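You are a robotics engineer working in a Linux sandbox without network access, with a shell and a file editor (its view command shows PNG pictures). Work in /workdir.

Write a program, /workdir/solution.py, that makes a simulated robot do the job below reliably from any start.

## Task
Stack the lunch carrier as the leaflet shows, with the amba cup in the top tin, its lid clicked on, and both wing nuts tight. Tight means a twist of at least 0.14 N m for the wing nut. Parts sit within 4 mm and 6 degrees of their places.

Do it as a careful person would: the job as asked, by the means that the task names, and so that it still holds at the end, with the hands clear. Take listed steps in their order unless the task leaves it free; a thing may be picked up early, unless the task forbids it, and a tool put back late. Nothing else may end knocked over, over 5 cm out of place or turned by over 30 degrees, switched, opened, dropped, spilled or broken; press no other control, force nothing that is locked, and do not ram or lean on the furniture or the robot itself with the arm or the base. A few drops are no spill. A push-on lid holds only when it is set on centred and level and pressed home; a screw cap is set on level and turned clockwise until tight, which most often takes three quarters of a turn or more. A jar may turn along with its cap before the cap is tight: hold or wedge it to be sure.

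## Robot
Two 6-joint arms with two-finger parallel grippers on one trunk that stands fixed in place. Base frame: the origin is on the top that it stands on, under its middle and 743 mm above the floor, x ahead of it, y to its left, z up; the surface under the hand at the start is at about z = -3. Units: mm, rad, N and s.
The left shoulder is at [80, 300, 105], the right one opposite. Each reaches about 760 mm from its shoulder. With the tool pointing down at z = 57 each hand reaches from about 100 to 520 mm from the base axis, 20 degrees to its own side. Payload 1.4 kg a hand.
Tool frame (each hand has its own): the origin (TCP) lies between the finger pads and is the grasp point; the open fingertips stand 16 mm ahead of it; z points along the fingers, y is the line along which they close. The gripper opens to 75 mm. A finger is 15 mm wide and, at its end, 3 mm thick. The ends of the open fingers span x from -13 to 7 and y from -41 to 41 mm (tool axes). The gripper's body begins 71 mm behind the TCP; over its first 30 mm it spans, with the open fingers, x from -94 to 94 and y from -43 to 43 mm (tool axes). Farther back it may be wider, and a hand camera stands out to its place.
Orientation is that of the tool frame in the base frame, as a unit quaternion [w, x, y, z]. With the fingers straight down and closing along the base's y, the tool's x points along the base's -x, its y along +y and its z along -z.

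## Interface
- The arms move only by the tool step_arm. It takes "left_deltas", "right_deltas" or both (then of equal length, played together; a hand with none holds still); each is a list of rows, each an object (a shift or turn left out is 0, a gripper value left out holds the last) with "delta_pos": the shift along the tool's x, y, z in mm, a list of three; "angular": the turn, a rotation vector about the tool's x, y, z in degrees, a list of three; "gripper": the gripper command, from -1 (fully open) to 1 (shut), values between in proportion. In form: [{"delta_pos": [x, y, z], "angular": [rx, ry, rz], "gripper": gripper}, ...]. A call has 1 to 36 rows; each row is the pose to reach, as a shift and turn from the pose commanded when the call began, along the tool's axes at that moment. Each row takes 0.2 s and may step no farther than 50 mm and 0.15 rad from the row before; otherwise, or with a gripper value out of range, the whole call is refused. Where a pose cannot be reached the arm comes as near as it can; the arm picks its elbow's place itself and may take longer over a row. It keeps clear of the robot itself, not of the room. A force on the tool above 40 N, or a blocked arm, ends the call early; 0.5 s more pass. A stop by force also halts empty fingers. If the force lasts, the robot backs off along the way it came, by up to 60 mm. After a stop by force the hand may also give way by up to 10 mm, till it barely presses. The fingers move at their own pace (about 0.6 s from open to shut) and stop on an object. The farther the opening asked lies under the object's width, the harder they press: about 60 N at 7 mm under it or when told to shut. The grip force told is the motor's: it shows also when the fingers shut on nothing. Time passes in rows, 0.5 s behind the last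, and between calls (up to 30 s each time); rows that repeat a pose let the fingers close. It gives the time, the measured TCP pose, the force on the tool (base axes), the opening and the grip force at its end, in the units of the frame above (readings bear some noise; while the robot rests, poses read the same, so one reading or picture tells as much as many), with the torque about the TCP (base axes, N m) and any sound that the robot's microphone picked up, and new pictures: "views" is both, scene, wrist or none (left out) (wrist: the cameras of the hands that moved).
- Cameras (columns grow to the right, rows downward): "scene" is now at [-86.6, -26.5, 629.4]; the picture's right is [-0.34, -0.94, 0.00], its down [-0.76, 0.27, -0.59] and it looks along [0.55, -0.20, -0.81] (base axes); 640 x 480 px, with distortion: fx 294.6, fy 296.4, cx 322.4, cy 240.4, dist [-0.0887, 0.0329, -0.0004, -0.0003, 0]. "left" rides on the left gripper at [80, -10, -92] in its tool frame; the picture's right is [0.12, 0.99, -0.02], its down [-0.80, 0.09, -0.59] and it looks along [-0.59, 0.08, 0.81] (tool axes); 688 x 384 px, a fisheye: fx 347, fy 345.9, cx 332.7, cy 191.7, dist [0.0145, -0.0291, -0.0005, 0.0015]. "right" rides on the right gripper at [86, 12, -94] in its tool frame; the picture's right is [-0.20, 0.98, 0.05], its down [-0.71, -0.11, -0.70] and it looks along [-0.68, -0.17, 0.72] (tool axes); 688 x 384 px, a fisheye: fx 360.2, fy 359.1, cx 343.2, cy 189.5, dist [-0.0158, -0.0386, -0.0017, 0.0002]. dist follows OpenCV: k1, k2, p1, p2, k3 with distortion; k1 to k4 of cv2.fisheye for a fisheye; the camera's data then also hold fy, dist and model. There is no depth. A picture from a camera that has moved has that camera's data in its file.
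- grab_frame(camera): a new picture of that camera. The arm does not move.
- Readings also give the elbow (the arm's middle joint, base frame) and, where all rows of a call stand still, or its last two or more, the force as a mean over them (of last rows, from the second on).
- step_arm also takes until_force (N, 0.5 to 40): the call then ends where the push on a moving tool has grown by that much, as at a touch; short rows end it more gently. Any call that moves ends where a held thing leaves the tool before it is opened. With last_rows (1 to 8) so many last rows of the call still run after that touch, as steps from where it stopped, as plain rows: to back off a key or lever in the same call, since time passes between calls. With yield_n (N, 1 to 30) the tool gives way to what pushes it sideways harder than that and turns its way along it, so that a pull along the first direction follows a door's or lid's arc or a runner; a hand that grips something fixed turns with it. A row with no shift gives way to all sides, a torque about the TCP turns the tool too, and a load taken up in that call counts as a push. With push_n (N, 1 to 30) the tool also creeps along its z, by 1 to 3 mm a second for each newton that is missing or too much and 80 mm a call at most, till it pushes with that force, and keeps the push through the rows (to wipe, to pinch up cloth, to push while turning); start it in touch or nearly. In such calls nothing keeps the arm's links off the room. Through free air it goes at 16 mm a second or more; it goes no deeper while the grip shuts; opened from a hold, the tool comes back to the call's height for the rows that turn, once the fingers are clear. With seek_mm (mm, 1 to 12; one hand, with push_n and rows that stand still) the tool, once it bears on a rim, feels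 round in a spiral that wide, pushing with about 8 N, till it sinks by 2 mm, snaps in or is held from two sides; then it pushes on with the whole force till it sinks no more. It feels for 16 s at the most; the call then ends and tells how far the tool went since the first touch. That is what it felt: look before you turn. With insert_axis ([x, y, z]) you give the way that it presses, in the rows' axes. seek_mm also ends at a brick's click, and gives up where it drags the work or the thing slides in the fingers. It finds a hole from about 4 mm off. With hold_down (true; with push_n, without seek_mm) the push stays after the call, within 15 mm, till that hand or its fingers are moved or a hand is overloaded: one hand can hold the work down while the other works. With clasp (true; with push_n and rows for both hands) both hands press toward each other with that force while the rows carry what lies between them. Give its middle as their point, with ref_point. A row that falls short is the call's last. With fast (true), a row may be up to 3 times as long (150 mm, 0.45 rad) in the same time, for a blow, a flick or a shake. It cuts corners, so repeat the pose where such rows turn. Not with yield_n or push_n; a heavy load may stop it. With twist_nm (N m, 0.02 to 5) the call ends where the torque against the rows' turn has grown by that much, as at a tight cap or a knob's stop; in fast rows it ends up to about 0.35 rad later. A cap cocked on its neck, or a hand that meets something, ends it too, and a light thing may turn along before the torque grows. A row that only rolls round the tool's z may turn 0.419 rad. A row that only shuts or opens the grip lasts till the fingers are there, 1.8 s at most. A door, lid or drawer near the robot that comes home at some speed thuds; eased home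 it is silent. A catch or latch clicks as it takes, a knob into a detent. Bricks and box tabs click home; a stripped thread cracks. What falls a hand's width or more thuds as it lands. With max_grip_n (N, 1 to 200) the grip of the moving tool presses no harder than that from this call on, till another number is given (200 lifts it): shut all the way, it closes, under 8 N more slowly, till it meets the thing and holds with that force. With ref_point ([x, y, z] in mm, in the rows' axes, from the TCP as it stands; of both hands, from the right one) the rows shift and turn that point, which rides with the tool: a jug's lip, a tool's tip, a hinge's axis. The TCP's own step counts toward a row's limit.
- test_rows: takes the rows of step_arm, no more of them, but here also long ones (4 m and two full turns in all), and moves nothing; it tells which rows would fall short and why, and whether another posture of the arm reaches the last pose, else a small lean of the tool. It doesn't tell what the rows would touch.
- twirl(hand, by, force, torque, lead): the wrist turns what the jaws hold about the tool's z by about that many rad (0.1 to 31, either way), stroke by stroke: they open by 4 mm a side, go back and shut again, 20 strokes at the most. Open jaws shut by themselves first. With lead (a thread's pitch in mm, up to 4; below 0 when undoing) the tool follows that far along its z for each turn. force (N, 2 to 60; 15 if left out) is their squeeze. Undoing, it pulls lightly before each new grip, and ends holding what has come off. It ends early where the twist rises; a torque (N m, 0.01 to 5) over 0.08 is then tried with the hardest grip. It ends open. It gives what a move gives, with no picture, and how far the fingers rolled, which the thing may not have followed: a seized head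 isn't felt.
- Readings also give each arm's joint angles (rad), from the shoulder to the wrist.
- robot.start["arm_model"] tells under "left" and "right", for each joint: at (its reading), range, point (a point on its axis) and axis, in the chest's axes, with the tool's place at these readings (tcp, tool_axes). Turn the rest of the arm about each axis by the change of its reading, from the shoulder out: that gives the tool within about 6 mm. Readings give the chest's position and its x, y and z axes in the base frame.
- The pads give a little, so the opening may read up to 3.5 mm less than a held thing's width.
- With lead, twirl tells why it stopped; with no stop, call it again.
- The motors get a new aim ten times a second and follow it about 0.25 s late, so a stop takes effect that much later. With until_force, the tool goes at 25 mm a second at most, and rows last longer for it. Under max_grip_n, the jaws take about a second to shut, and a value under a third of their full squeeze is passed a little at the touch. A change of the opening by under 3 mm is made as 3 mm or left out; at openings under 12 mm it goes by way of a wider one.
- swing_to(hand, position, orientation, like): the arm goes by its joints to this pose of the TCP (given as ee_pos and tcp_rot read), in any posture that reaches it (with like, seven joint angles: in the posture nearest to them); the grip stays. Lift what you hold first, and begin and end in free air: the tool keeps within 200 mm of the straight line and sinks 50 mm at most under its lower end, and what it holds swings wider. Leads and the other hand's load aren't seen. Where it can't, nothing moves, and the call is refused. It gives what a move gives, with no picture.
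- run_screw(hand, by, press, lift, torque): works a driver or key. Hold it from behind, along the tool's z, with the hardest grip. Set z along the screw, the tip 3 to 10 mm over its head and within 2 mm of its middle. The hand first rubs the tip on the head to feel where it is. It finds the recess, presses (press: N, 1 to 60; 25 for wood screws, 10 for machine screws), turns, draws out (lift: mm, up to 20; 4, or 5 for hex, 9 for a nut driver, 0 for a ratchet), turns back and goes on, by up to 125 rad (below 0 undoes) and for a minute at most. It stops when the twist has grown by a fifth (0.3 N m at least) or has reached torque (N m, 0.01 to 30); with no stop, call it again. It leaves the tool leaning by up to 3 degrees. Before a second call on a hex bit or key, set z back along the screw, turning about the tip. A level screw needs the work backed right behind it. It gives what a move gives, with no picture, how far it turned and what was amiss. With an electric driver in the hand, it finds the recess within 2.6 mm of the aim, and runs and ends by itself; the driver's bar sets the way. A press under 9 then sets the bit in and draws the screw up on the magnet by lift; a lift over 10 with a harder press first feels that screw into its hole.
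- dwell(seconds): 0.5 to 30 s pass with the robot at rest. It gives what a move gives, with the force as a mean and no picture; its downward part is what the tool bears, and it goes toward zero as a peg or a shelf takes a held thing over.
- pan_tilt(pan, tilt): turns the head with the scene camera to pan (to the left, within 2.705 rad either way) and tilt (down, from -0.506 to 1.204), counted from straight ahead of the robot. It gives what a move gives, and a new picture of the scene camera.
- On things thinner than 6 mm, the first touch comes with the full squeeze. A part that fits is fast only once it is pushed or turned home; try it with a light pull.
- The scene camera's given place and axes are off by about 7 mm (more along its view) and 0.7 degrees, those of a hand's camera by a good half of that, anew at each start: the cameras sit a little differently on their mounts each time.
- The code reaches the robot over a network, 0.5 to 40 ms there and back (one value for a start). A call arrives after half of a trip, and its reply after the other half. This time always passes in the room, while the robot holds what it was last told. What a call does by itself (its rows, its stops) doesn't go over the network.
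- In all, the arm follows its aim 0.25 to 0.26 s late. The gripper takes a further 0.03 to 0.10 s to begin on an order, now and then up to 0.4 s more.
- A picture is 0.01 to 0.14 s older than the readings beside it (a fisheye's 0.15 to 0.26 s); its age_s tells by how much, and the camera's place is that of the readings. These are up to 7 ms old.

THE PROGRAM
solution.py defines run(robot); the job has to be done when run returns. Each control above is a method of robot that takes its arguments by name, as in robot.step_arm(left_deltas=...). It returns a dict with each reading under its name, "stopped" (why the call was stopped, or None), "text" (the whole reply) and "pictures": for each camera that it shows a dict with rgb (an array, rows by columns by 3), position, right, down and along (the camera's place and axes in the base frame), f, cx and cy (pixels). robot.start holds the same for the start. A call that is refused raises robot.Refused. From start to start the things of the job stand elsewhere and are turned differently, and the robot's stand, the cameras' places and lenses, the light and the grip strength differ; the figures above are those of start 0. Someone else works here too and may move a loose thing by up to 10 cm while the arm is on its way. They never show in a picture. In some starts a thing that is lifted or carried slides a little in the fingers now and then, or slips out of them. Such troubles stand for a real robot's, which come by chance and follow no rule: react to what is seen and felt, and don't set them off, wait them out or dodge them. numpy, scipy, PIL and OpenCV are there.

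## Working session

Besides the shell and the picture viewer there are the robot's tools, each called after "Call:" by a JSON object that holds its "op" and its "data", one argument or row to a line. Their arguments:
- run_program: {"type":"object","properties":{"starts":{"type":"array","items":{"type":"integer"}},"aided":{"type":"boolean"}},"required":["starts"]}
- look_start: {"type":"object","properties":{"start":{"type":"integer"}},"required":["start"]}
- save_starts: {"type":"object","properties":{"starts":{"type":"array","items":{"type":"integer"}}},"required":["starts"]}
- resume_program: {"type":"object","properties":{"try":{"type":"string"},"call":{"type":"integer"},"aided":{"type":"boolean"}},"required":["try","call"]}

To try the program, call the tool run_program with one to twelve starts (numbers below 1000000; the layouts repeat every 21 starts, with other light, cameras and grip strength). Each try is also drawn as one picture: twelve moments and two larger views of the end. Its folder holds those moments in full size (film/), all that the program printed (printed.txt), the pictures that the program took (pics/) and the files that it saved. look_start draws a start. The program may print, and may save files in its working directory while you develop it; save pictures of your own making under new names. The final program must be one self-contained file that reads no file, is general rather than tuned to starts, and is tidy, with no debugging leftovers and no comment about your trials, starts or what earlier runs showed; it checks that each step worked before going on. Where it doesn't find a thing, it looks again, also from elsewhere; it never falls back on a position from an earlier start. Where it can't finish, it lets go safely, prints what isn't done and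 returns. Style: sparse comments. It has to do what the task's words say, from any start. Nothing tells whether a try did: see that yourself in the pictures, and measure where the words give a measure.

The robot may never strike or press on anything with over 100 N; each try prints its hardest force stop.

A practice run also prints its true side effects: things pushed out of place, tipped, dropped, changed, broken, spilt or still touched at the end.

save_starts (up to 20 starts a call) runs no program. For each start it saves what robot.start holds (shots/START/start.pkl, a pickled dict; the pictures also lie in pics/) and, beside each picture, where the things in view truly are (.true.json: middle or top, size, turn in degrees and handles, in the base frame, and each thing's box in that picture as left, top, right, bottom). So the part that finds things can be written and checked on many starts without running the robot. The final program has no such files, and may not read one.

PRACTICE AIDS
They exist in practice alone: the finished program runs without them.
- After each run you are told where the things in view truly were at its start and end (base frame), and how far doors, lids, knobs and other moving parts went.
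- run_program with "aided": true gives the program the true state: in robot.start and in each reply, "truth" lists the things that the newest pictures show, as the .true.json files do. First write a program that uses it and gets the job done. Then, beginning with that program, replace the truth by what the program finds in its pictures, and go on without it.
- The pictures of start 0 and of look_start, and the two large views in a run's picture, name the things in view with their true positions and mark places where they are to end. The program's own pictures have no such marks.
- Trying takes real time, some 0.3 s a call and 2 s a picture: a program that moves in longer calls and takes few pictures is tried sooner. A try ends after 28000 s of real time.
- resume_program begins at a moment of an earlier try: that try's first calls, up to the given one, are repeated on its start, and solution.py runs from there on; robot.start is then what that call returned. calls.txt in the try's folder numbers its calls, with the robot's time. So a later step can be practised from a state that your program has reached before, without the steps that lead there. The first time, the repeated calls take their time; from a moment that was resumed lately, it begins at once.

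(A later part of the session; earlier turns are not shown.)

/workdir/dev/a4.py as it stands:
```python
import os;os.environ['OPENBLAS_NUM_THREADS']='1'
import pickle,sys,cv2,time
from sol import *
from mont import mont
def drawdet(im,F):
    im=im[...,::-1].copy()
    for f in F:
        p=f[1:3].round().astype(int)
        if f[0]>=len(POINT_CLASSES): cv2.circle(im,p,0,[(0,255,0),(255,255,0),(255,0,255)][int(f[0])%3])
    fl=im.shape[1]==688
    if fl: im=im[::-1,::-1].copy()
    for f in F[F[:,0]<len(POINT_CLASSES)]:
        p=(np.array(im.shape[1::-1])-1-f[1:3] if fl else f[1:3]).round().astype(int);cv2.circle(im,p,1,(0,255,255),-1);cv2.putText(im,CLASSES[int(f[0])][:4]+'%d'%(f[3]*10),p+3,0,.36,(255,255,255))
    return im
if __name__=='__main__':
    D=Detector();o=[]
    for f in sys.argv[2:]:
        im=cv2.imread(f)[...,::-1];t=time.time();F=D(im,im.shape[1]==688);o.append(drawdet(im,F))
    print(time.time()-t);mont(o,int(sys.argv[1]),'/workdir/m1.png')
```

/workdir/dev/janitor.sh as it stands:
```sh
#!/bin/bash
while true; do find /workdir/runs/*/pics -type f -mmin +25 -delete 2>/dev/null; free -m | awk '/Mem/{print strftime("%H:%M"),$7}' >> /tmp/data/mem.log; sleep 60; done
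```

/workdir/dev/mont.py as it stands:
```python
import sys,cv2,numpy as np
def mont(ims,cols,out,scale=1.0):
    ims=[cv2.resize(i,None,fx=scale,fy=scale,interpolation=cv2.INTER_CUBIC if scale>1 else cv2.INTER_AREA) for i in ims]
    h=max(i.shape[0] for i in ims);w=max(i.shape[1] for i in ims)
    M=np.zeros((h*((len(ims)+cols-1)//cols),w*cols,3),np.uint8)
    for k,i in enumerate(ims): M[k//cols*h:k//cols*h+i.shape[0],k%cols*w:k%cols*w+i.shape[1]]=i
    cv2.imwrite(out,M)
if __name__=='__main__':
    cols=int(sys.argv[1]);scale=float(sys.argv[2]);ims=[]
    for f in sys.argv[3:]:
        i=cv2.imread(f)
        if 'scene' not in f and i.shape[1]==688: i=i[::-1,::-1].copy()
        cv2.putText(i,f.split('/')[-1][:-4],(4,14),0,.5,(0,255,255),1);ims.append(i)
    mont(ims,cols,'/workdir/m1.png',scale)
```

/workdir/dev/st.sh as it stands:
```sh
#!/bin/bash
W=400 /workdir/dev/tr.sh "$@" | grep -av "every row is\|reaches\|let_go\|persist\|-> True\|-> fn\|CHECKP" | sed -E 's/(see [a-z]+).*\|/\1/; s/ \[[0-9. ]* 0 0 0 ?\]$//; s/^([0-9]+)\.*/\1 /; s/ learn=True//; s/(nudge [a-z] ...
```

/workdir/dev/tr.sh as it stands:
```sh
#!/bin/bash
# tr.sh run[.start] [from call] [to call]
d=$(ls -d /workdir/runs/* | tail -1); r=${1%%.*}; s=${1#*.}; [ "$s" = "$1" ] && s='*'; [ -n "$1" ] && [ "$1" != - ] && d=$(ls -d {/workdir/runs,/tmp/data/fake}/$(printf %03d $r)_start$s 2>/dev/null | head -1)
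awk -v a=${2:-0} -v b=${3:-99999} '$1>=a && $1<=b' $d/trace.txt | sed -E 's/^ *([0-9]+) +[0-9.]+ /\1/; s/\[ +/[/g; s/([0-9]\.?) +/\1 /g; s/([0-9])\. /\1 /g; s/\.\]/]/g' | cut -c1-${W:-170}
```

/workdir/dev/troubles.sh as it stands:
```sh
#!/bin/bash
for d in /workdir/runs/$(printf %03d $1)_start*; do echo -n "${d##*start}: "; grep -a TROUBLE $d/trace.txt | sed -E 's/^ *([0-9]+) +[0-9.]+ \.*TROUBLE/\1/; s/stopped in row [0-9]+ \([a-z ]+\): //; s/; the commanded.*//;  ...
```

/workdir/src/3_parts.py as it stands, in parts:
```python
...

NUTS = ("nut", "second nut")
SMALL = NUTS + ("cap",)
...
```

Call:
{"op": "run_program", "data": {
  "starts": [252,254,255,257,258,259,262,266,267,269,270,272],
  "aided": true
}}

```text
start 252: the program ran to its end; ended at 2189 s after 1686 calls; force stops 0; side effects: none; picture: runs/040_start252/film.png
truly, at the start (base frame, mm): carrier frame middle [389.0, -166.0, 101.0], turned -27.0 degrees; red stew tin middle [453.0, 50.0, 19.0], turned -103.0 degrees; green dolma tin middle [294.0, 18.0, 19.0], turned -83.0 degrees; blue rice tin middle [502.0, 197.0, 19.0], turned 94.0 degrees; cream salad tin middle [173.0, 193.0, 19.0], turned -84.0 degrees; amba cup middle [149.0, -530.0, 10.0], turned -32.0 degrees; steel carrier lid middle [401.0, -368.0, 11.0], turned 169.0 degrees; carrier handle middle [221.0, -268.0, 21.0], turned -104.0 degrees; yellow cup lid middle [210.0, -634.0, 2.0], turned -6.0 degrees; wing nut middle [268.0, -481.0, 3.0], turned 62.0 degrees; wing nut middle [320.0, -497.0, 3.0], turned -64.0 degrees; peg block middle [418.0, -512.0, 18.0], turned -112.0 degrees; lunch carrier leaflet middle [637.0, -207.0, 132.0], turned -85.0 degrees
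truly, at the end (base frame, mm): carrier frame middle [319.0, -16.0, 101.0], turned 76.0 degrees; red stew tin middle [319.0, -17.0, 24.0], turned -104.0 degrees; green dolma tin middle [319.0, -16.0, 64.0], turned -104.0 degrees; blue rice tin middle [319.0, -17.0, 103.0], turned 77.0 degrees; cream salad tin middle [318.0, -17.0, 143.0], turned -104.0 degrees; steel carrier lid middle [318.0, -15.0, 173.0], turned 117.0 degrees; carrier handle middle [319.0, -16.0, 211.0], turned -104.0 degrees; wing nut middle [335.0, 46.0, 202.0], turned 9.0 degrees; wing nut middle [303.0, -78.0, 202.0], turned 28.0 degrees; peg block middle [418.0, -512.0, 18.0], turned -112.0 degrees
fr30 fr94 re167 gr237 bl296 cr355 cu398 ca466 li514 ha588 nu646 nu1133 se1196 se1683 fr1686 calls 1686 cpu 205 real 6097

start 254: the program ran to its end; ended at 2009 s after 1560 calls; force stops 0; side effects: none; picture: runs/040_start254/film.png
truly, at the start (base frame, mm): carrier frame middle [363.0, 53.0, 94.0], turned 138.0 degrees; red stew tin middle [666.0, 464.0, 13.0], turned -147.0 degrees; green dolma tin middle [371.0, 286.0, 13.0], turned 178.0 degrees; blue rice tin middle [353.0, -160.0, 13.0], turned -134.0 degrees; cream salad tin middle [543.0, 234.0, 13.0], turned -139.0 degrees; amba cup middle [263.0, 115.0, 4.0], turned -59.0 degrees; steel carrier lid middle [233.0, -93.0, 6.0], turned -77.0 degrees; carrier handle middle [411.0, 455.0, 16.0], turned -135.0 degrees; yellow cup lid middle [192.0, 51.0, -4.0], turned 117.0 degrees; wing nut middle [48.0, -71.0, -2.0], turned 77.0 degrees; wing nut middle [196.0, -190.0, -2.0], turned -59.0 degrees; peg block middle [281.0, -349.0, 2.0], turned -127.0 degrees; lunch carrier leaflet middle [579.0, -110.0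, 127.0], turned -120.0 degrees
truly, at the end (base frame, mm): carrier frame middle [388.0, 26.0, 94.0], turned 86.0 degrees; red stew tin middle [388.0, 26.0, 19.0], turned 86.0 degrees; green dolma tin middle [388.0, 26.0, 58.0], turned 86.0 degrees; blue rice tin middle [388.0, 26.0, 96.0], turned -93.0 degrees; cream salad tin middle [389.0, 26.0, 135.0], turned 86.0 degrees; steel carrier lid middle [390.0, 26.0, 165.0], turned -133.0 degrees; carrier handle middle [388.0, 26.0, 202.0], turned -94.0 degrees; wing nut middle [383.0, -37.0, 193.0], turned 143.0 degrees; wing nut middle [393.0, 88.0, 193.0], turned 159.0 degrees; peg block middle [281.0, -349.0, 2.0], turned -127.0 degrees
fr31 fr68 re156 gr225 bl286 cr348 cu397 ca483 li530 ha582 nu668 nu1064 se1157 se1557 fr1560 calls 1560 cpu 198 real 5586

start 255: the program ran to its end; ended at 1563 s after 1208 calls; force stops 0; side effects: tiffin rice is still touched; picture: runs/040_start255/film.png
truly, at the start (base frame, mm): carrier frame middle [440.0, -236.0, 98.0], turned -106.0 degrees; red stew tin middle [460.0, -409.0, 13.0], turned 99.0 degrees; green dolma tin middle [384.0, -39.0, 13.0], turned -110.0 degrees; blue rice tin middle [472.0, 162.0, 13.0], turned 23.0 degrees; cream salad tin middle [138.0, 70.0, 13.0], turned -75.0 degrees; amba cup middle [347.0, -517.0, 4.0], turned 157.0 degrees; steel carrier lid middle [250.0, -122.0, 6.0], turned -96.0 degrees; carrier handle middle [244.0, -325.0, 16.0], turned 107.0 degrees; yellow cup lid middle [655.0, -697.0, -4.0], turned 33.0 degrees; wing nut middle [622.0, -646.0, -3.0], turned 176.0 degrees; wing nut middle [625.0, -437.0, -3.0], turned 27.0 degrees; peg block middle [504.0, -576.0, 12.0], turned -53.0 degrees
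truly, at the end (base frame, mm): carrier frame middle [317.0, 77.0, 98.0], turned -90.0 degrees; red stew tin middle [317.0, 76.0, 19.0], turned -89.0 degrees; green dolma tin middle [317.0, 78.0, 60.0], turned -90.0 degrees; blue rice tin middle [317.0, 78.0, 101.0], turned 91.0 degrees; cream salad tin middle [317.0, 76.0, 141.0], turned -89.0 degrees; steel carrier lid middle [318.0, 75.0, 172.0], turned -68.0 degrees; carrier handle middle [317.0, 77.0, 212.0], turned 91.0 degrees; wing nut middle [316.0, 143.0, 204.0], turned 98.0 degrees; lunch carrier leaflet middle [664.0, -158.0, 134.0], turned -79.0 degrees
fr30 fr66 re148 gr229 bl286 cr339 cu385 ca521 li586 ha669 nu955!!!!!!   File "/workdir/dev/h.py", line 29, in f
FileNotFoundError: [Errno 2] No such file or directory: 'pics/1248_left.json'
calls 1208 cpu 219 real 3000

start 257: the program ran to its end; ended at 2052 s after 1572 calls; force stops 0; side effects: none; picture: runs/040_start257/film.png
truly, at the start (base frame, mm): carrier frame middle [409.0, 74.0, 101.0], turned 157.0 degrees; red stew tin middle [209.0, 331.0, 16.0], turned -90.0 degrees; green dolma tin middle [404.0, -112.0, 16.0], turned 85.0 degrees; blue rice tin middle [212.0, 165.0, 16.0], turned 27.0 degrees; cream salad tin middle [384.0, 457.0, 16.0], turned -68.0 degrees; amba cup middle [546.0, -292.0, 7.0], turned 160.0 degrees; steel carrier lid middle [450.0, 240.0, 8.0], turned -126.0 degrees; carrier handle middle [546.0, 439.0, 19.0], turned -155.0 degrees; yellow cup lid middle [377.0, -378.0, -2.0], turned -106.0 degrees; wing nut middle [281.0, -230.0, 0.0], turned 149.0 degrees; wing nut middle [546.0, -192.0, 0.0], turned 106.0 degrees; peg block middle [478.0, -265.0, 15.0], turned -113.0 degrees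; lunch carrier leaflet middle [626.0, 66.0, 126.0], turned -87.0 degrees
truly, at the end (base frame, mm): carrier frame middle [317.0, -6.0, 101.0], turned 89.0 degrees; red stew tin middle [316.0, -6.0, 22.0], turned 90.0 degrees; green dolma tin middle [316.0, -6.0, 63.0], turned 90.0 degrees; blue rice tin middle [317.0, -6.0, 103.0], turned -90.0 degrees; cream salad tin middle [317.0, -6.0, 144.0], turned -90.0 degrees; steel carrier lid middle [317.0, -8.0, 175.0], turned -105.0 degrees; carrier handle middle [316.0, -5.0, 214.0], turned -90.0 degrees; wing nut middle [317.0, 60.0, 205.0], turned 86.0 degrees; wing nut middle [316.0, -71.0, 205.0], turned 104.0 degrees; peg block middle [478.0, -265.0, 15.0], turned -113.0 degrees
fr30 fr67 re141 gr206 bl266 cr323 cu374 ca440 li482 ha605!! nu688 nu1094 se1152 se1569 fr1572 calls 1572 cpu 200 real 5469

start 258: the program ran to its end; ended at 2617 s after 1949 calls; force stops 0; side effects: none; picture: runs/040_start258/film.png
truly, at the start (base frame, mm): carrier frame middle [284.0, 301.0, 94.0], turned 162.0 degrees; red stew tin middle [419.0, 96.0, 12.0], turned -89.0 degrees; green dolma tin middle [183.0, 516.0, 12.0], turned -126.0 degrees; blue rice tin middle [421.0, 759.0, 12.0], turned -166.0 degrees; cream salad tin middle [408.0, 503.0, 12.0], turned -103.0 degrees; amba cup middle [101.0, -155.0, 3.0], turned 60.0 degrees; steel carrier lid middle [169.0, 713.0, 5.0], turned 174.0 degrees; carrier handle middle [145.0, 65.0, 14.0], turned 166.0 degrees; yellow cup lid middle [289.0, -226.0, -5.0], turned -63.0 degrees; wing nut middle [356.0, -45.0, -3.0], turned -118.0 degrees; wing nut middle [422.0, -182.0, -3.0], turned 79.0 degrees; lunch carrier leaflet middle [630.0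, 357.0, 120.0], turned -88.0 degrees; peg block middle [474.0, -73.0, 11.0], turned -63.0 degrees
truly, at the end (base frame, mm): carrier frame middle [255.0, -38.0, 94.0], turned 90.0 degrees; red stew tin middle [255.0, -37.0, 18.0], turned -89.0 degrees; green dolma tin middle [255.0, -39.0, 57.0], turned 91.0 degrees; blue rice tin middle [255.0, -38.0, 97.0], turned 91.0 degrees; cream salad tin middle [254.0, -39.0, 136.0], turned 91.0 degrees; steel carrier lid middle [255.0, -39.0, 166.0], turned -49.0 degrees; carrier handle middle [254.0, -38.0, 204.0], turned -90.0 degrees; wing nut middle [255.0, -102.0, 195.0], turned 168.0 degrees; wing nut middle [254.0, 26.0, 195.0], turned 87.0 degrees; myrtle sprig middle [321.0, -746.0, 98.0], turned -91.0 degrees; red candle middle [171.0, -742.0, 48.0], turned -91.0 degrees; myrtle sprig middle [319.0, -830.0, 98.0], turned -91.0 degrees; red candle middle [170.0, -799.0, 48.0], turned -91.0 degrees; candle block middle [319.0, -830.0, 16.0], turned -91.0 degrees; lunch carrier leaflet middle [630.0, 357.0, 120.0], turned -88.0 degrees; candle block middle [169.0, -828.0, 6.0], turned -91.0 degrees
fr30 fr95 re167 gr233 bl310! cr397! cu445 ca505 li548 ha600 nu957!!!!! nu1414 se1499! se1946 fr1949 calls 1949 cpu 257 real 6438

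start 259: the program ran to its end; ended at 2069 s after 1605 calls; force stops 0; side effects: none; picture: runs/040_start259/film.png
truly, at the start (base frame, mm): carrier frame middle [239.0, 315.0, 105.0], turned 64.0 degrees; red stew tin middle [358.0, 150.0, 20.0], turned -56.0 degrees; green dolma tin middle [2.0, 449.0, 20.0], turned 161.0 degrees; blue rice tin middle [-19.0, 650.0, 20.0], turned 64.0 degrees; cream salad tin middle [286.0, 557.0, 20.0], turned -65.0 degrees; amba cup middle [137.0, -65.0, 10.0], turned -21.0 degrees; steel carrier lid middle [67.0, 143.0, 12.0], turned -79.0 degrees; carrier handle middle [175.0, 791.0, 22.0], turned 124.0 degrees; yellow cup lid middle [260.0, -189.0, 2.0], turned 158.0 degrees; wing nut middle [268.0, 169.0, 3.0], turned 19.0 degrees; wing nut middle [276.0, -11.0, 3.0], turned 64.0 degrees; lunch carrier leaflet middle [547.0, 337.0, 134.0], turned -80.0 degrees; peg block middle [398.0, -93.0, 19.0], turned -55.0 degrees; myrtle sprig middle [445.0, -702.0, 92.0], turned -79.0 degrees
truly, at the end (base frame, mm): carrier frame middle [270.0, 40.0, 105.0], turned 85.0 degrees; red stew tin middle [271.0, 41.0, 25.0], turned -95.0 degrees; green dolma tin middle [270.0, 40.0, 67.0], turned -96.0 degrees; blue rice tin middle [270.0, 40.0, 108.0], turned -94.0 degrees; cream salad tin middle [270.0, 39.0, 149.0], turned -95.0 degrees; steel carrier lid middle [269.0, 40.0, 181.0], turned -138.0 degrees; carrier handle middle [270.0, 39.0, 221.0], turned 85.0 degrees; wing nut middle [277.0, 107.0, 211.0], turned -62.0 degrees; wing nut middle [264.0, -27.0, 211.0], turned -31.0 degrees; myrtle sprig middle [445.0, -702.0, 92.0], turned -79.0 degrees; red candle middle [298.0, -729.0, 49.0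], turned -79.0 degrees; red candle middle [308.0, -779.0, 49.0], turned -79.0 degrees; lunch carrier leaflet middle [547.0, 337.0, 134.0], turned -80.0 degrees; myrtle sprig middle [460.0, -775.0, 92.0], turned -79.0 degrees; candle block middle [313.0, -805.0, 11.0], turned -79.0 degrees; yellow candle middle [318.0, -830.0, 49.0], turned -79.0 degrees
fr31 fr98 re163 gr234 bl298 cr355 cu397 ca464 li507 ha561 nu657 nu1108 se1184 se1602 fr1605 calls 1605 cpu 194 real 5759

start 262: the program ran to its end; ended at 1719 s after 1363 calls; force stops 0; side effects: none; picture: runs/040_start262/film.png
truly, at the start (base frame, mm): carrier frame middle [248.0, 143.0, 104.0], turned 61.0 degrees; red stew tin middle [203.0, 373.0, 21.0], turned -82.0 degrees; green dolma tin middle [379.0, 405.0, 21.0], turned -101.0 degrees; blue rice tin middle [396.0, -18.0, 21.0], turned 130.0 degrees; cream salad tin middle [123.0, -59.0, 21.0], turned -87.0 degrees; amba cup middle [295.0, -200.0, 12.0], turned 105.0 degrees; steel carrier lid middle [30.0, 512.0, 13.0], turned -2.0 degrees; carrier handle middle [311.0, 597.0, 23.0], turned -57.0 degrees; yellow cup lid middle [378.0, -329.0, 3.0], turned -159.0 degrees; wing nut middle [300.0, -261.0, 5.0], turned -38.0 degrees; wing nut middle [425.0, -118.0, 5.0], turned -176.0 degrees; peg block middle [429.0, -181.0, 9.0], turned -37.0 degrees; lunch carrier leaflet middle [572.0, 226.0, 142.0], turned -89.0 degrees
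truly, at the end (base frame, mm): carrier frame middle [268.0, 40.0, 104.0], turned 90.0 degrees; red stew tin middle [267.0, 41.0, 26.0], turned 91.0 degrees; green dolma tin middle [268.0, 40.0, 67.0], turned 91.0 degrees; blue rice tin middle [268.0, 40.0, 107.0], turned 91.0 degrees; cream salad tin middle [268.0, 40.0, 147.0], turned -89.0 degrees; steel carrier lid middle [268.0, 40.0, 177.0], turned 150.0 degrees; carrier handle middle [268.0, 40.0, 216.0], turned -89.0 degrees; wing nut middle [267.0, 105.0, 207.0], turned 100.0 degrees; wing nut middle [268.0, -25.0, 207.0], turned 136.0 degrees; myrtle sprig middle [345.0, -852.0, 107.0], turned -87.0 degrees; peg block middle [429.0, -181.0, 9.0], turned -37.0 degrees; red candle middle [196.0, -861.0, 54.0], turned -87.0 degrees; lunch carrier leaflet middle [572.0, 226.0, 142.0], turned -89.0 degrees
fr30 fr68 re134 gr201 bl274 cr338 cu388 ca454 li495 ha548 nu608 nu952 se1021 se1360 fr1363 calls 1363 cpu 159 real 4533

start 266: the program ran to its end; ended at 1913 s after 1459 calls; force stops 0; side effects: none; picture: runs/040_start266/film.png
truly, at the start (base frame, mm): carrier frame middle [257.0, 142.0, 103.0], turned 9.0 degrees; red stew tin middle [197.0, -30.0, 20.0], turned -162.0 degrees; green dolma tin middle [238.0, 342.0, 20.0], turned 136.0 degrees; blue rice tin middle [461.0, 62.0, 20.0], turned 152.0 degrees; cream salad tin middle [633.0, 530.0, 20.0], turned 62.0 degrees; amba cup middle [449.0, -54.0, 11.0], turned -116.0 degrees; steel carrier lid middle [511.0, 259.0, 13.0], turned -88.0 degrees; carrier handle middle [392.0, 617.0, 23.0], turned 13.0 degrees; yellow cup lid middle [269.0, -151.0, 3.0], turned -19.0 degrees; wing nut middle [284.0, -315.0, 5.0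], turned -125.0 degrees; wing nut middle [273.0, -172.0, 14.0], turned -78.0 degrees; peg block middle [348.0, -266.0, 9.0], turned -45.0 degrees; lunch carrier leaflet middle [680.0, 66.0, 135.0], turned -98.0 degrees
truly, at the end (base frame, mm): carrier frame middle [318.0, 54.0, 103.0], turned -89.0 degrees; red stew tin middle [318.0, 55.0, 26.0], turned -89.0 degrees; green dolma tin middle [318.0, 55.0, 66.0], turned 91.0 degrees; blue rice tin middle [318.0, 54.0, 106.0], turned 92.0 degrees; cream salad tin middle [318.0, 54.0, 145.0], turned -88.0 degrees; steel carrier lid middle [318.0, 55.0, 176.0], turned -114.0 degrees; carrier handle middle [318.0, 53.0, 214.0], turned -88.0 degrees; wing nut middle [319.0, -10.0, 205.0], turned 24.0 degrees; wing nut middle [317.0, 118.0, 205.0], turned -68.0 degrees; peg block middle [348.0, -266.0, 9.0], turned -45.0 degrees; myrtle sprig middle [185.0, -878.0, 103.0], turned -101.0 degrees
fr30 fr65 re133 gr201 bl272 cr336 cu384 ca477 li545! ha601 nu655 nu1033 se1092 se1456 fr1459 calls 1459 cpu 196 real 5143

start 267: the program ran to its end; ended at 2120 s after 1656 calls; force stops 0; side effects: none; picture: runs/040_start267/film.png
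truly, at the start (base frame, mm): carrier frame middle [449.0, -158.0, 101.0], turned 10.0 degrees; red stew tin middle [213.0, -80.0, 15.0], turned -25.0 degrees; green dolma tin middle [258.0, 201.0, 15.0], turned 78.0 degrees; blue rice tin middle [227.0, -492.0, 15.0], turned -120.0 degrees; cream salad tin middle [458.0, 62.0, 15.0], turned 97.0 degrees; amba cup middle [240.0, -244.0, 5.0], turned -151.0 degrees; steel carrier lid middle [468.0, 263.0, 7.0], turned 148.0 degrees; carrier handle middle [484.0, -387.0, 17.0], turned -93.0 degrees; yellow cup lid middle [379.0, -561.0, -3.0], turned -28.0 degrees; wing nut middle [521.0, -246.0, -2.0], turned -11.0 degrees; wing nut middle [483.0, -608.0, -2.0], turned -131.0 degrees; peg block middle [566.0, -525.0, 14.0], turned -91.0 degrees; lunch carrier leaflet middle [647.0, -53.0, 126.0], turned -86.0 degrees
truly, at the end (base frame, mm): carrier frame middle [336.0, 2.0, 101.0], turned 87.0 degrees; red stew tin middle [336.0, 2.0, 21.0], turned -92.0 degrees; green dolma tin middle [336.0, 1.0, 62.0], turned 87.0 degrees; blue rice tin middle [336.0, 2.0, 104.0], turned -92.0 degrees; cream salad tin middle [335.0, 1.0, 145.0], turned 87.0 degrees; steel carrier lid middle [336.0, 0.0, 177.0], turned -154.0 degrees; carrier handle middle [335.0, 3.0, 217.0], turned -93.0 degrees; wing nut middle [339.0, 70.0, 207.0], turned 38.0 degrees; wing nut middle [332.0, -65.0, 207.0], turned 49.0 degrees; peg block middle [566.0, -525.0, 14.0], turned -91.0 degrees
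fr30 fr66 re135 gr200 bl264 cr322 cu366 ca425! li461 ha524 nu584 nu1073 se1160 se1653 fr1656 calls 1656 cpu 188 real 6117

start 269: the program ran to its end; ended at 2122 s after 1629 calls; force stops 0; side effects: none; picture: runs/040_start269/film.png
truly, at the start (base frame, mm): carrier frame middle [412.0, -134.0, 103.0], turned -5.0 degrees; red stew tin middle [392.0, 98.0, 19.0], turned -28.0 degrees; green dolma tin middle [195.0, -8.0, 19.0], turned -98.0 degrees; blue rice tin middle [455.0, 280.0, 19.0], turned 76.0 degrees; cream salad tin middle [455.0, -333.0, 19.0], turned -126.0 degrees; amba cup middle [307.0, -595.0, 10.0], turned -158.0 degrees; steel carrier lid middle [271.0, 203.0, 12.0], turned -107.0 degrees; carrier handle middle [238.0, -362.0, 22.0], turned 62.0 degrees; yellow cup lid middle [674.0, -505.0, 2.0], turned -111.0 degrees; wing nut middle [384.0, -618.0, 4.0], turned -74.0 degrees; wing nut middle [406.0, -549.0, 4.0], turned -129.0 degrees; peg block middle [472.0, -475.0, 8.0], turned -37.0 degrees; lunch carrier leaflet middle [663.0, -197.0, 121.0], turned -90.0 degrees
truly, at the end (base frame, mm): carrier frame middle [336.0, -40.0, 103.0], turned 87.0 degrees; red stew tin middle [336.0, -41.0, 25.0], turned 88.0 degrees; green dolma tin middle [336.0, -41.0, 65.0], turned -92.0 degrees; blue rice tin middle [336.0, -41.0, 105.0], turned 88.0 degrees; cream salad tin middle [336.0, -40.0, 145.0], turned -92.0 degrees; steel carrier lid middle [337.0, -40.0, 176.0], turned -143.0 degrees; carrier handle middle [335.0, -40.0, 214.0], turned 87.0 degrees; wing nut middle [333.0, -105.0, 205.0], turned -35.0 degrees; wing nut middle [339.0, 24.0, 205.0], turned -114.0 degrees; peg block middle [472.0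, -475.0, 8.0], turned -37.0 degrees
fr40 fr76 re176 gr240 bl306 cr417!! cu476 ca572 li620 ha701 nu787! nu1192 se1252 se1626 fr1629 calls 1629 cpu 235 real 5181

start 270: the program ran to its end; ended at 1982 s after 1508 calls; force stops 0; side effects: none; picture: runs/040_start270/film.png
truly, at the start (base frame, mm): carrier frame middle [379.0, -228.0, 112.0], turned -107.0 degrees; red stew tin middle [441.0, 173.0, 23.0], turned -149.0 degrees; green dolma tin middle [415.0, -15.0, 23.0], turned -32.0 degrees; blue rice tin middle [131.0, 121.0, 23.0], turned 107.0 degrees; cream salad tin middle [192.0, -61.0, 23.0], turned 132.0 degrees; amba cup middle [154.0, -652.0, 13.0], turned -72.0 degrees; steel carrier lid middle [203.0, -498.0, 15.0], turned 169.0 degrees; carrier handle middle [414.0, -480.0, 26.0], turned 104.0 degrees; yellow cup lid middle [298.0, -619.0, 4.0], turned 39.0 degrees; wing nut middle [544.0, -589.0, 6.0], turned -69.0 degrees; wing nut middle [505.0, -666.0, 6.0], turned 79.0 degrees; peg block middle [425.0, -653.0, 22.0], turned -106.0 degrees
truly, at the end (base frame, mm): carrier frame middle [273.0, 58.0, 112.0], turned -90.0 degrees; red stew tin middle [273.0, 58.0, 29.0], turned 91.0 degrees; green dolma tin middle [273.0, 59.0, 72.0], turned -89.0 degrees; blue rice tin middle [273.0, 59.0, 115.0], turned 91.0 degrees; cream salad tin middle [273.0, 58.0, 158.0], turned 91.0 degrees; steel carrier lid middle [274.0, 59.0, 191.0], turned -35.0 degrees; carrier handle middle [272.0, 59.0, 232.0], turned 90.0 degrees; wing nut middle [272.0, -11.0, 222.0], turned 94.0 degrees; wing nut middle [273.0, 128.0, 222.0], turned 78.0 degrees; peg block middle [425.0, -653.0, 22.0], turned -106.0 degrees
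fr30 fr66 re136 gr216 bl299! cr357 cu406 ca469 li570!! ha632 nu732 nu1072 se1162 se1505 fr1508 calls 1508 cpu 211 real 5403

start 272: the program ran to its end; ended at 1966 s after 1485 calls; force stops 0; side effects: none; picture: runs/040_start272/film.png
truly, at the start (base frame, mm): carrier frame middle [297.0, 29.0, 103.0], turned -166.0 degrees; red stew tin middle [174.0, -153.0, 21.0], turned -90.0 degrees; green dolma tin middle [263.0, 227.0, 21.0], turned -123.0 degrees; blue rice tin middle [455.0, -236.0, 21.0], turned -138.0 degrees; cream salad tin middle [497.0, 347.0, 21.0], turned 8.0 degrees; amba cup middle [176.0, -343.0, 12.0], turned 80.0 degrees; steel carrier lid middle [458.0, 149.0, 13.0], turned 57.0 degrees; carrier handle middle [223.0, 397.0, 23.0], turned 27.0 degrees; yellow cup lid middle [550.0, -351.0, 3.0], turned -74.0 degrees; wing nut middle [301.0, -312.0, 5.0], turned 34.0 degrees; wing nut middle [405.0, -95.0, 5.0], turned 82.0 degrees; peg block middle [442.0, -371.0, 20.0], turned -103.0 degrees; lunch carrier leaflet middle [656.0, -24.0, 121.0], turned -89.0 degrees
truly, at the end (base frame, mm): carrier frame middle [317.0, 17.0, 103.0], turned -95.0 degrees; red stew tin middle [317.0, 16.0, 26.0], turned -95.0 degrees; green dolma tin middle [317.0, 17.0, 66.0], turned -95.0 degrees; blue rice tin middle [317.0, 17.0, 105.0], turned -94.0 degrees; cream salad tin middle [317.0, 16.0, 145.0], turned -94.0 degrees; steel carrier lid middle [317.0, 15.0, 175.0], turned -13.0 degrees; carrier handle middle [317.0, 17.0, 213.0], turned -95.0 degrees; wing nut middle [322.0, 81.0, 204.0], turned 161.0 degrees; wing nut middle [311.0, -47.0, 204.0], turned -180.0 degrees; peg block middle [442.0, -371.0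, 20.0], turned -103.0 degrees
fr30 fr66 re149! gr212 bl274 cr331 cu399 ca463 li509 ha561 nu620 nu1025 se1088 se1482 fr1485 calls 1485 cpu 176 real 5334
```

```bash
cd /workdir/runs; tail -3 040_start255/calls.txt | cut -c1-300; tail -3 039_start234/calls.txt | cut -c1-300; ls -la 040_start255 | head -20; ls 040_start255/pics | wc -l; tail -4 040_start255/trace.txt | cut -c1-200; awk '$1>="05:28" && $1<="05:40"' /tmp/data/mem.log | tr '\n' ' '; awk '$1>="03:52" && $1<="04:02"' /tmp/data/mem.log | tr '\n' ' '; cat /workdir/train_f.log; cd ../dev; ./troubles.sh 40 | cut -c1-600
```

```text
1206 1561.6 s grab_frame
1207 1563.5 s step_arm
1208 1563.5 s grab_frame
785 1076.7 s step_arm
786 1077.9 s step_arm
787 1077.9 s grab_frame
total 1708
drwxr-xr-x   4 agent agent    4096 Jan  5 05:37 .
drwxr-xr-x 153 agent agent    4096 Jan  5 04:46 ..
-rw-r--r--   1 agent agent   26860 Jan  1  1970 calls.txt
drwxr-xr-x   2 agent agent    4096 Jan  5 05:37 film
-rw-r--r--   1 agent agent 1546307 Jan  1  1970 film.png
drwxr-xr-x   2 agent agent    4096 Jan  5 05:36 pics
-rw-r--r--   1 agent agent     326 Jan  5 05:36 printed.txt
-rw-r--r--   1 agent agent      64 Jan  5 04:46 solution.py
-rw-r--r--   1 agent agent  142847 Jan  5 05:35 trace.txt
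0
1204 1556.8 ...travel left T[309. 142. 231.]/-172 44 margin=5
1206 1561.6 ...see left frame:0.9 cream:1.0 lid:1.8 handl:2.7 nut:3.5 | frame[-0.6  1.   0.5  0.7] nut[-0.8 -0.2  0.6 -1.2]
1206 1561.6 ...close_in left fn (left)
1206 1561.6 ....slide left T[309. 142. 215.]/-173 5 learn=True
05:28 1872 05:29 1884 05:30 1899 05:31 1860 05:32 1872 05:33 1905 05:34 1835 05:35 1812 05:36 1825 05:37 1947 05:38 1941 05:39 1977 05:40 1955 03:53 2100 03:54 2278 03:55 2154 03:56 2155 03:57 2150 03:58 1919 03:59 2410 04:00 2294 04:01 2793 04:02 2940 0.04 step 1423 heat 0.556 curve 0.293 pt 2.06 cv 0.84
0.08 step 3083 heat 0.554 curve 0.289 pt 2.06 cv 0.84
0.11 step 4617 heat 0.560 curve 0.292 pt 2.07 cv 0.84
0.15 step 5753 heat 0.556 curve 0.294 pt 2.05 cv 0.84
0.19 step 6905 heat 0.551 curve 0.289 pt 2.05 cv 0.83
0.23 step 8157 heat 0.555 curve 0.291 pt 2.06 cv 0.83
0.26 step 9603 heat 0.556 curve 0.291 pt 2.06 cv 0.84
0.30 step 11100 heat 0.557 curve 0.291 pt 2.06 cv 0.83
252: 
254: 1093 arm would meet robot;
255: 707 held thing left tool;720 nut moved;746 fingers missed nut;765 fingers missed nut;818 fingers missed nut;858 fingers missed nut;
257: 498 held thing left tool;549 held thing left tool;
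258: 238 blue moved;333 held thing left tool;653 held thing left tool;685 out of reach;687 out of reach;711 fingers missed nut;740 held thing left tool;838 held thing left tool;
259: 
262: 
266: 495 held thing left tool;
267: 397 held thing left tool;
269: 327 held thing left tool;338 cream is not to be seen;722 fingers missed nut;
270: 221 blue is not to be seen;492 held thing left tool;517 held thing left tool;
272: 70 red is not to be seen;
```

```bash
cd /workdir; ls -la runs/040_start252/film | head -5; find runs/040_*/pics -type f | head -3; stat -c '%y %z %n' runs/040_start252/film/* | head -2; cd dev; pkill -f '[j]anitor.sh'; sed -i 's/-mmin +25/-cmin +4/' janitor.sh; nohup ./janitor.sh >/dev/null 2>&1 & 
cd /workdir/dev; cat janitor.sh; python3 drift.py 40 | tail -6;  python3 eng.py 40 nut | cut -c1-400
```

```text
total 2948
drwxr-xr-x 2 agent agent   4096 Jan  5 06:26 .
drwxr-xr-x 4 agent agent   4096 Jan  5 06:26 ..
-rw-r--r-- 1 agent agent 264352 Jan  1  1970 00_0s.png
-rw-r--r-- 1 agent agent 255095 Jan  1  1970 01_95s.png
1970-01-01 00:00:00.000000000 +0000 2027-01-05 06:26:45.689523187 +0000 runs/040_start252/film/00_0s.png
1970-01-01 00:00:00.000000000 +0000 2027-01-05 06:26:45.689523187 +0000 runs/040_start252/film/01_95s.png
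#!/bin/bash
while true; do find /workdir/runs/*/pics -type f -cmin +4 -delete 2>/dev/null; free -m | awk '/Mem/{print strftime("%H:%M"),$7}' >> /tmp/data/mem.log; sleep 60; done
tin [[48, 1, 0, 0, 0, 0, 0], [38, 1, 0, 0, 0, 0, 0]]
cup [[12, 0, 0, 0, 0, 0, 0], [12, 0, 0, 0, 0, 0, 0]]
cap [[11, 0, 0, 0, 0, 0, 0], [11, 0, 0, 0, 0, 0, 0]]
lid [[12, 0, 0, 0, 0, 0, 0], [12, 0, 0, 0, 0, 0, 0]]
handle [[12, 0, 0, 0, 0, 0, 0], [10, 0, 0, 0, 0, 0, 0]]
nut [[23, 3, 1, 0, 0, 0, 0], [13, 1, 0, 0, 0, 0, 0]]
252 nu0@627 el-0.41/0.54 d157 s3.1/1.9 e1.3 | se0@1179 el-0.40/0.55 d242 s3.2/1.7 e1.7
254 nu0@628 el-0.00/0.13 d209 s3.0/0.8 e1.3 | nu1@645 el-0.02/0.13 d209 s2.9/0.9 e2.2 | se0@1137 el-0.61/0.52 d162 s3.0/2.2 e0.7
255 nu0@937 el-0.52/0.17 d165 s3.3/1.2 e2.4
257 nu0@669 el-0.50/-0.03 d266 s3.3/0.7 e1.2 | se0@1134 el-0.41/0.79 d147 s3.2/2.0 e2.8
258 nu0@813 el-0.50/0.14 d206 s3.3/2.5 e1.2 | nu1@939 el-0.38/0.13 d214 s3.4/2.6 e1.7 | se0@1483 el1.06/0.17 d207 s2.2/1.7 e1.4
259 nu0@602 el-0.64/0.48 d236 s3.3/2.0 e3.1 | nu1@619 el-0.64/0.47 d235 s3.2/2.5 e3.3 | nu2@638 el-0.63/0.53 d241 s3.1/1.3 e2.7 | se0@1168 el-0.56/0.10 d247 s3.1/2.3 e1.4
262 nu0@592 el-0.45/0.47 d236 s3.1/1.6 e2.7 | se0@1005 el0.06/0.13 d235 s2.7/1.0 e0.2
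266 nu0@637 el1.03/0.52 d219 s2.2/2.5 e0.3 | se0@1076 el-0.35/0.46 d231 s3.0/2.0 e1.5
267 nu0@565 el-0.46/0.42 d158 s3.3/1.8 e1.2 | se0@1144 el-0.53/0.54 d215 s3.2/1.9 e2.0
269 nu0@771 el-0.39/0.70 d162 s3.4/1.4 e1.7 | se0@1232 el1.11/0.54 d217 s2.3/1.8 e1.3
270 nu0@711 el-0.21/0.72 d174 s3.2/0.0 e1.7 | se0@1143 el-0.48/0.49 d231 s3.5/2.1 e2.0
272 nu0@599 el-0.50/0.42 d168 s3.4/1.4 e2.1 | se0@1070 el-0.56/-0.02 d262 s3.2/0.9 e2.2
```

```bash
cd /workdir/dev; for a in "40.255 728 746" "40.255 752 765" "40.255 802 818" "40.255 842 858" "40.258 697 711" "40.269 707 722" "39.240 596 610"; do echo "== $a"; ./st.sh $a | sed 's/frame\[[^]]*\]//g; s/second nut/SN/g; s/ -\?0 -\?0 -\?0 \]/]/g' | tr ';' '\n' | grep -v 'gaze\|go_and\|see scene\|watch' | tr '\n' ';' | sed 's/  */ /g' | cut -c1-900; echo; done; F=nut python3 view.py 040.255 4 mzc 742 744 761 763 814 816 854 856
```

```text
== 40.255 728 746
728 see R nut[3.9 -0.8 -1.5 -4.4];728 stack nut;728 take nut {};728 stage nut {};728 free_places nut (300,-175) 2000;728 -> A(2000, 4, 4);728 shift nut A(80, 4, 4) A(80,);728 pick nut R T[0 12 10]/-90;729 travel R T[537 -349 51]/-157 46.9;731 see R nut[2.4 1.5 0.4 -2.4];731 slide R T[540 -346 31]/-155;733 see R nut[1.2 1.3 1.7 -2 ];733 slide R T[541 -345 20]/-154;735 see R nut[-0.3 0.7 2.4 -1.9];735 close_in R fn (right);735 slide R T[542 -345 11]/-154 5;737 see R nut[-0.7 0.6 2.3 -1.8];737 nudge R [-1.2 0.3 1.4];739 see R nut[-0.9 0.4 2.5 -1.5];739 nudge R [-2.1 0.3 -0.7];741 see R nut[-1.4 0.4 2.5 -1.5];741 nudge R [-2.8 0.1 -1.1];743 see R nut[-1.9 0.3 2.6 -1.4];743 nudge R [-2.9 -0 -1];744 jaws R 0 max_grip_n=40;745 -> 0;745 jaws R 46.9;746 -> 46.6;746 TROUBLE the fingers missed the nut;746 recover;746 travel R T[250 -480 230]/137 rest=1;;

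== 40.255 752 765
752 JUMP SN [616.1 -569.3];752 confirm nut;752 lies_there nut;752 inspect [556.5 -336.1 -1.3] 200 sights=();752 travel R T[497 -345 54]/142 75;754 JUMP nut [568.3 -335 ];754 see R nut[0.3 1.5 0.3 1.8];754 stack nut;754 take nut {};754 stage nut {};754 free_places nut (300,-171) 2000;754 -> A(2000, 4, 4);754 shift nut A(80, 4, 4) A(80,);754 pick nut R T[0 10 22]/-90;755 travel R T[536 -308 43]/137 46.9;757 see R nut[0.7 1.8 2.7 0.5];757 slide R T[547 -317 27]/136;759 see R nut[0 2.6 2.5 -1.1];759 slide R T[552 -321 17]/135;761 see R nut[-1.2 3.6 2.7 -2.2];761 close_in R fn (right);761 slide R T[556 -324 10]/134 5;763 see R nut[-1.3 4.3 2.7 -2.9];763 jaws R 0 max_grip_n=40;764 -> 0;764 jaws R 46.9;765 -> 46.2;765 TROUBLE the fingers missed the nut;765 recover;765 travel R T[250 -480 230]/137 rest=1;;

== 40.255 802 818
803 see R nut[0 2.2 1.2 0.5];803 slide R T[539 -289 20]/172;805 see R nut[0.1 1.8 1.2 1.6];805 slide R T[547 -291 11]/172;807 see R nut[-0.3 2 1.1 1.6];807 close_in R fn (right);807 slide R T[553 -291 3]/172 5;809 see R nut[-1 1.8 0.9 1.8];809 nudge R [12.2 -5.5 -3.7 -0 -0.1 -0 ];811 see R nut[-1.9 2 0.9 2 ];811 nudge R [11.2 -5.5 -3.9 -0 -0.1 -0 ];813 see R nut[-2.2 2.2 0.8 1.8];813 nudge R [11.1 -5.5 -4.2 -0 -0.1 -0 ];815 see R nut[-2 2.2 0.5 1.9];815 nudge R [10.9 -5.3 -6.1 -0 -0.1 -0 ];816 jaws R 0 max_grip_n=40;817 -> 0;817 jaws R 46.9;818 -> 46.6;818 TROUBLE the fingers missed the nut;818 recover;818 travel R T[250 -480 230]/137 rest=1;;

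== 40.255 842 858
843 see R nut[0.6 1.8 0.3 -0.3];843 slide R T[561 -363 28]/-167;845 see R nut[1.2 0.5 0.9 -0.9];845 slide R T[565 -364 17]/-167;847 see R nut[1.9 1.1 -0.2 -1.5];847 close_in R fn (right);847 slide R T[569 -362 6]/-167 5;849 see R nut[2 1.5 -0.6 -2 ];849 nudge R [17.1 -0.6 -2.6 -0 -0.1 -0 ];851 see R nut[1.8 1.9 -0.8 -2.3];851 nudge R [17.3 -0.6 -2.2 -0 -0.1 -0 ];853 see R nut[0.9 2.2 -0.5 -2 ];853 nudge R [16.3 -0.8 -2.2 -0 -0.1 0 ];855 see R nut[0.9 2.2 -0.5 -1.8];855 nudge R [16.5 -0.5 -2.1 -0 -0.1 0 ];856 jaws R 0 max_grip_n=40;857 -> 0;857 jaws R 46.9;858 -> 46.6;858 TROUBLE the fingers missed the nut;858 recover;858 travel R T[250 -480 230]/137 rest=1;;

== 40.258 697 711
698 see R nut[-3.2 1.4 1.4 1.5] ;698 slide R T[414 -191 15]/-145;700 see R nut[-3.4 0.5 1.5 1.4] ;700 close_in R fn (right);700 slide R T[417 -189 6]/-144 5;702 see R nut[-3.7 0.1 1.5 1.3] ;702 nudge R [10.7 -0.6 -2.8 -0 -0.1 -0 ];704 see R nut[-4.1 -0.1 1.6 0.8] ;704 nudge R [10.7 -0.6 -2.6];706 see R nut[-4.1 -0.1 1.6 0.9] ;706 nudge R [10.5 -0.8 -2.7];708 see R nut[-4 0 1.6 1 ] ;708 nudge R [10.5 -0.8 -2.7];709 jaws R 0 max_grip_n=40;710 -> 0;710 jaws R 45.9;711 -> 46.2;711 TROUBLE the fingers missed the nut;711 recover;711 travel R T[250 -480 230]/137 rest=1;;

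== 40.269 707 722
708 see R nut[1.3 1.8 1.3 1.5];708 slide R T[402 -545 41]/142;710 see R nut[0 0.2 1.4 2.2];710 slide R T[401 -547 29]/143;712 see R nut[-0.4 1.1 1.4 2.2];712 close_in R fn (right);712 slide R T[401 -545 19]/143 5;714 see R nut[-0.4 1.5 1.3 1.9];714 nudge R [-0.2 -0.1 4.3];716 see R nut[-0.7 1.5 1.4 1.7];716 nudge R [2 -1.7 2];718 see R nut[-0.9 1.4 1.4 1.5];718 nudge R [-1.8 1.2 -2];720 see R nut[-0.9 1.5 1.4 1.5];720 jaws R 0 max_grip_n=40;721 -> 0;721 jaws R 46.3;722 -> 46.2;722 TROUBLE the fingers missed the nut;722 recover;722 travel R T[250 -480 230]/137 rest=1;;

== 39.240 596 610
597 see R nut[3.7 -0.6 -1.5 1.1];597 slide R T[467 -543 21]/170;599 see R nut[3.3 -0.4 -1.4 0.9];599 close_in R fn (right);599 slide R T[470 -542 12]/170 5;601 see R nut[3.4 -0.3 -1.5 1 ];601 nudge R [4.2 0.7 -2.5];603 see R nut[3.5 -0.4 -1.5 1.4];603 nudge R [4.2 0.5 -2.2];605 see R nut[3.4 -0.3 -1.5 1.7];605 nudge R [4.2 0.7 -2.3];607 see R nut[3.5 -0.3 -1.5 2 ];607 nudge R [4.3 0.8 -2.4];608 jaws R 0 max_grip_n=40;609 -> 6.6;609 jaws R 46.5;610 -> 46.5;610 TROUBLE the fingers missed the nut;610 recover;610 travel R T[250 -480 230]/137 rest=1;;
```

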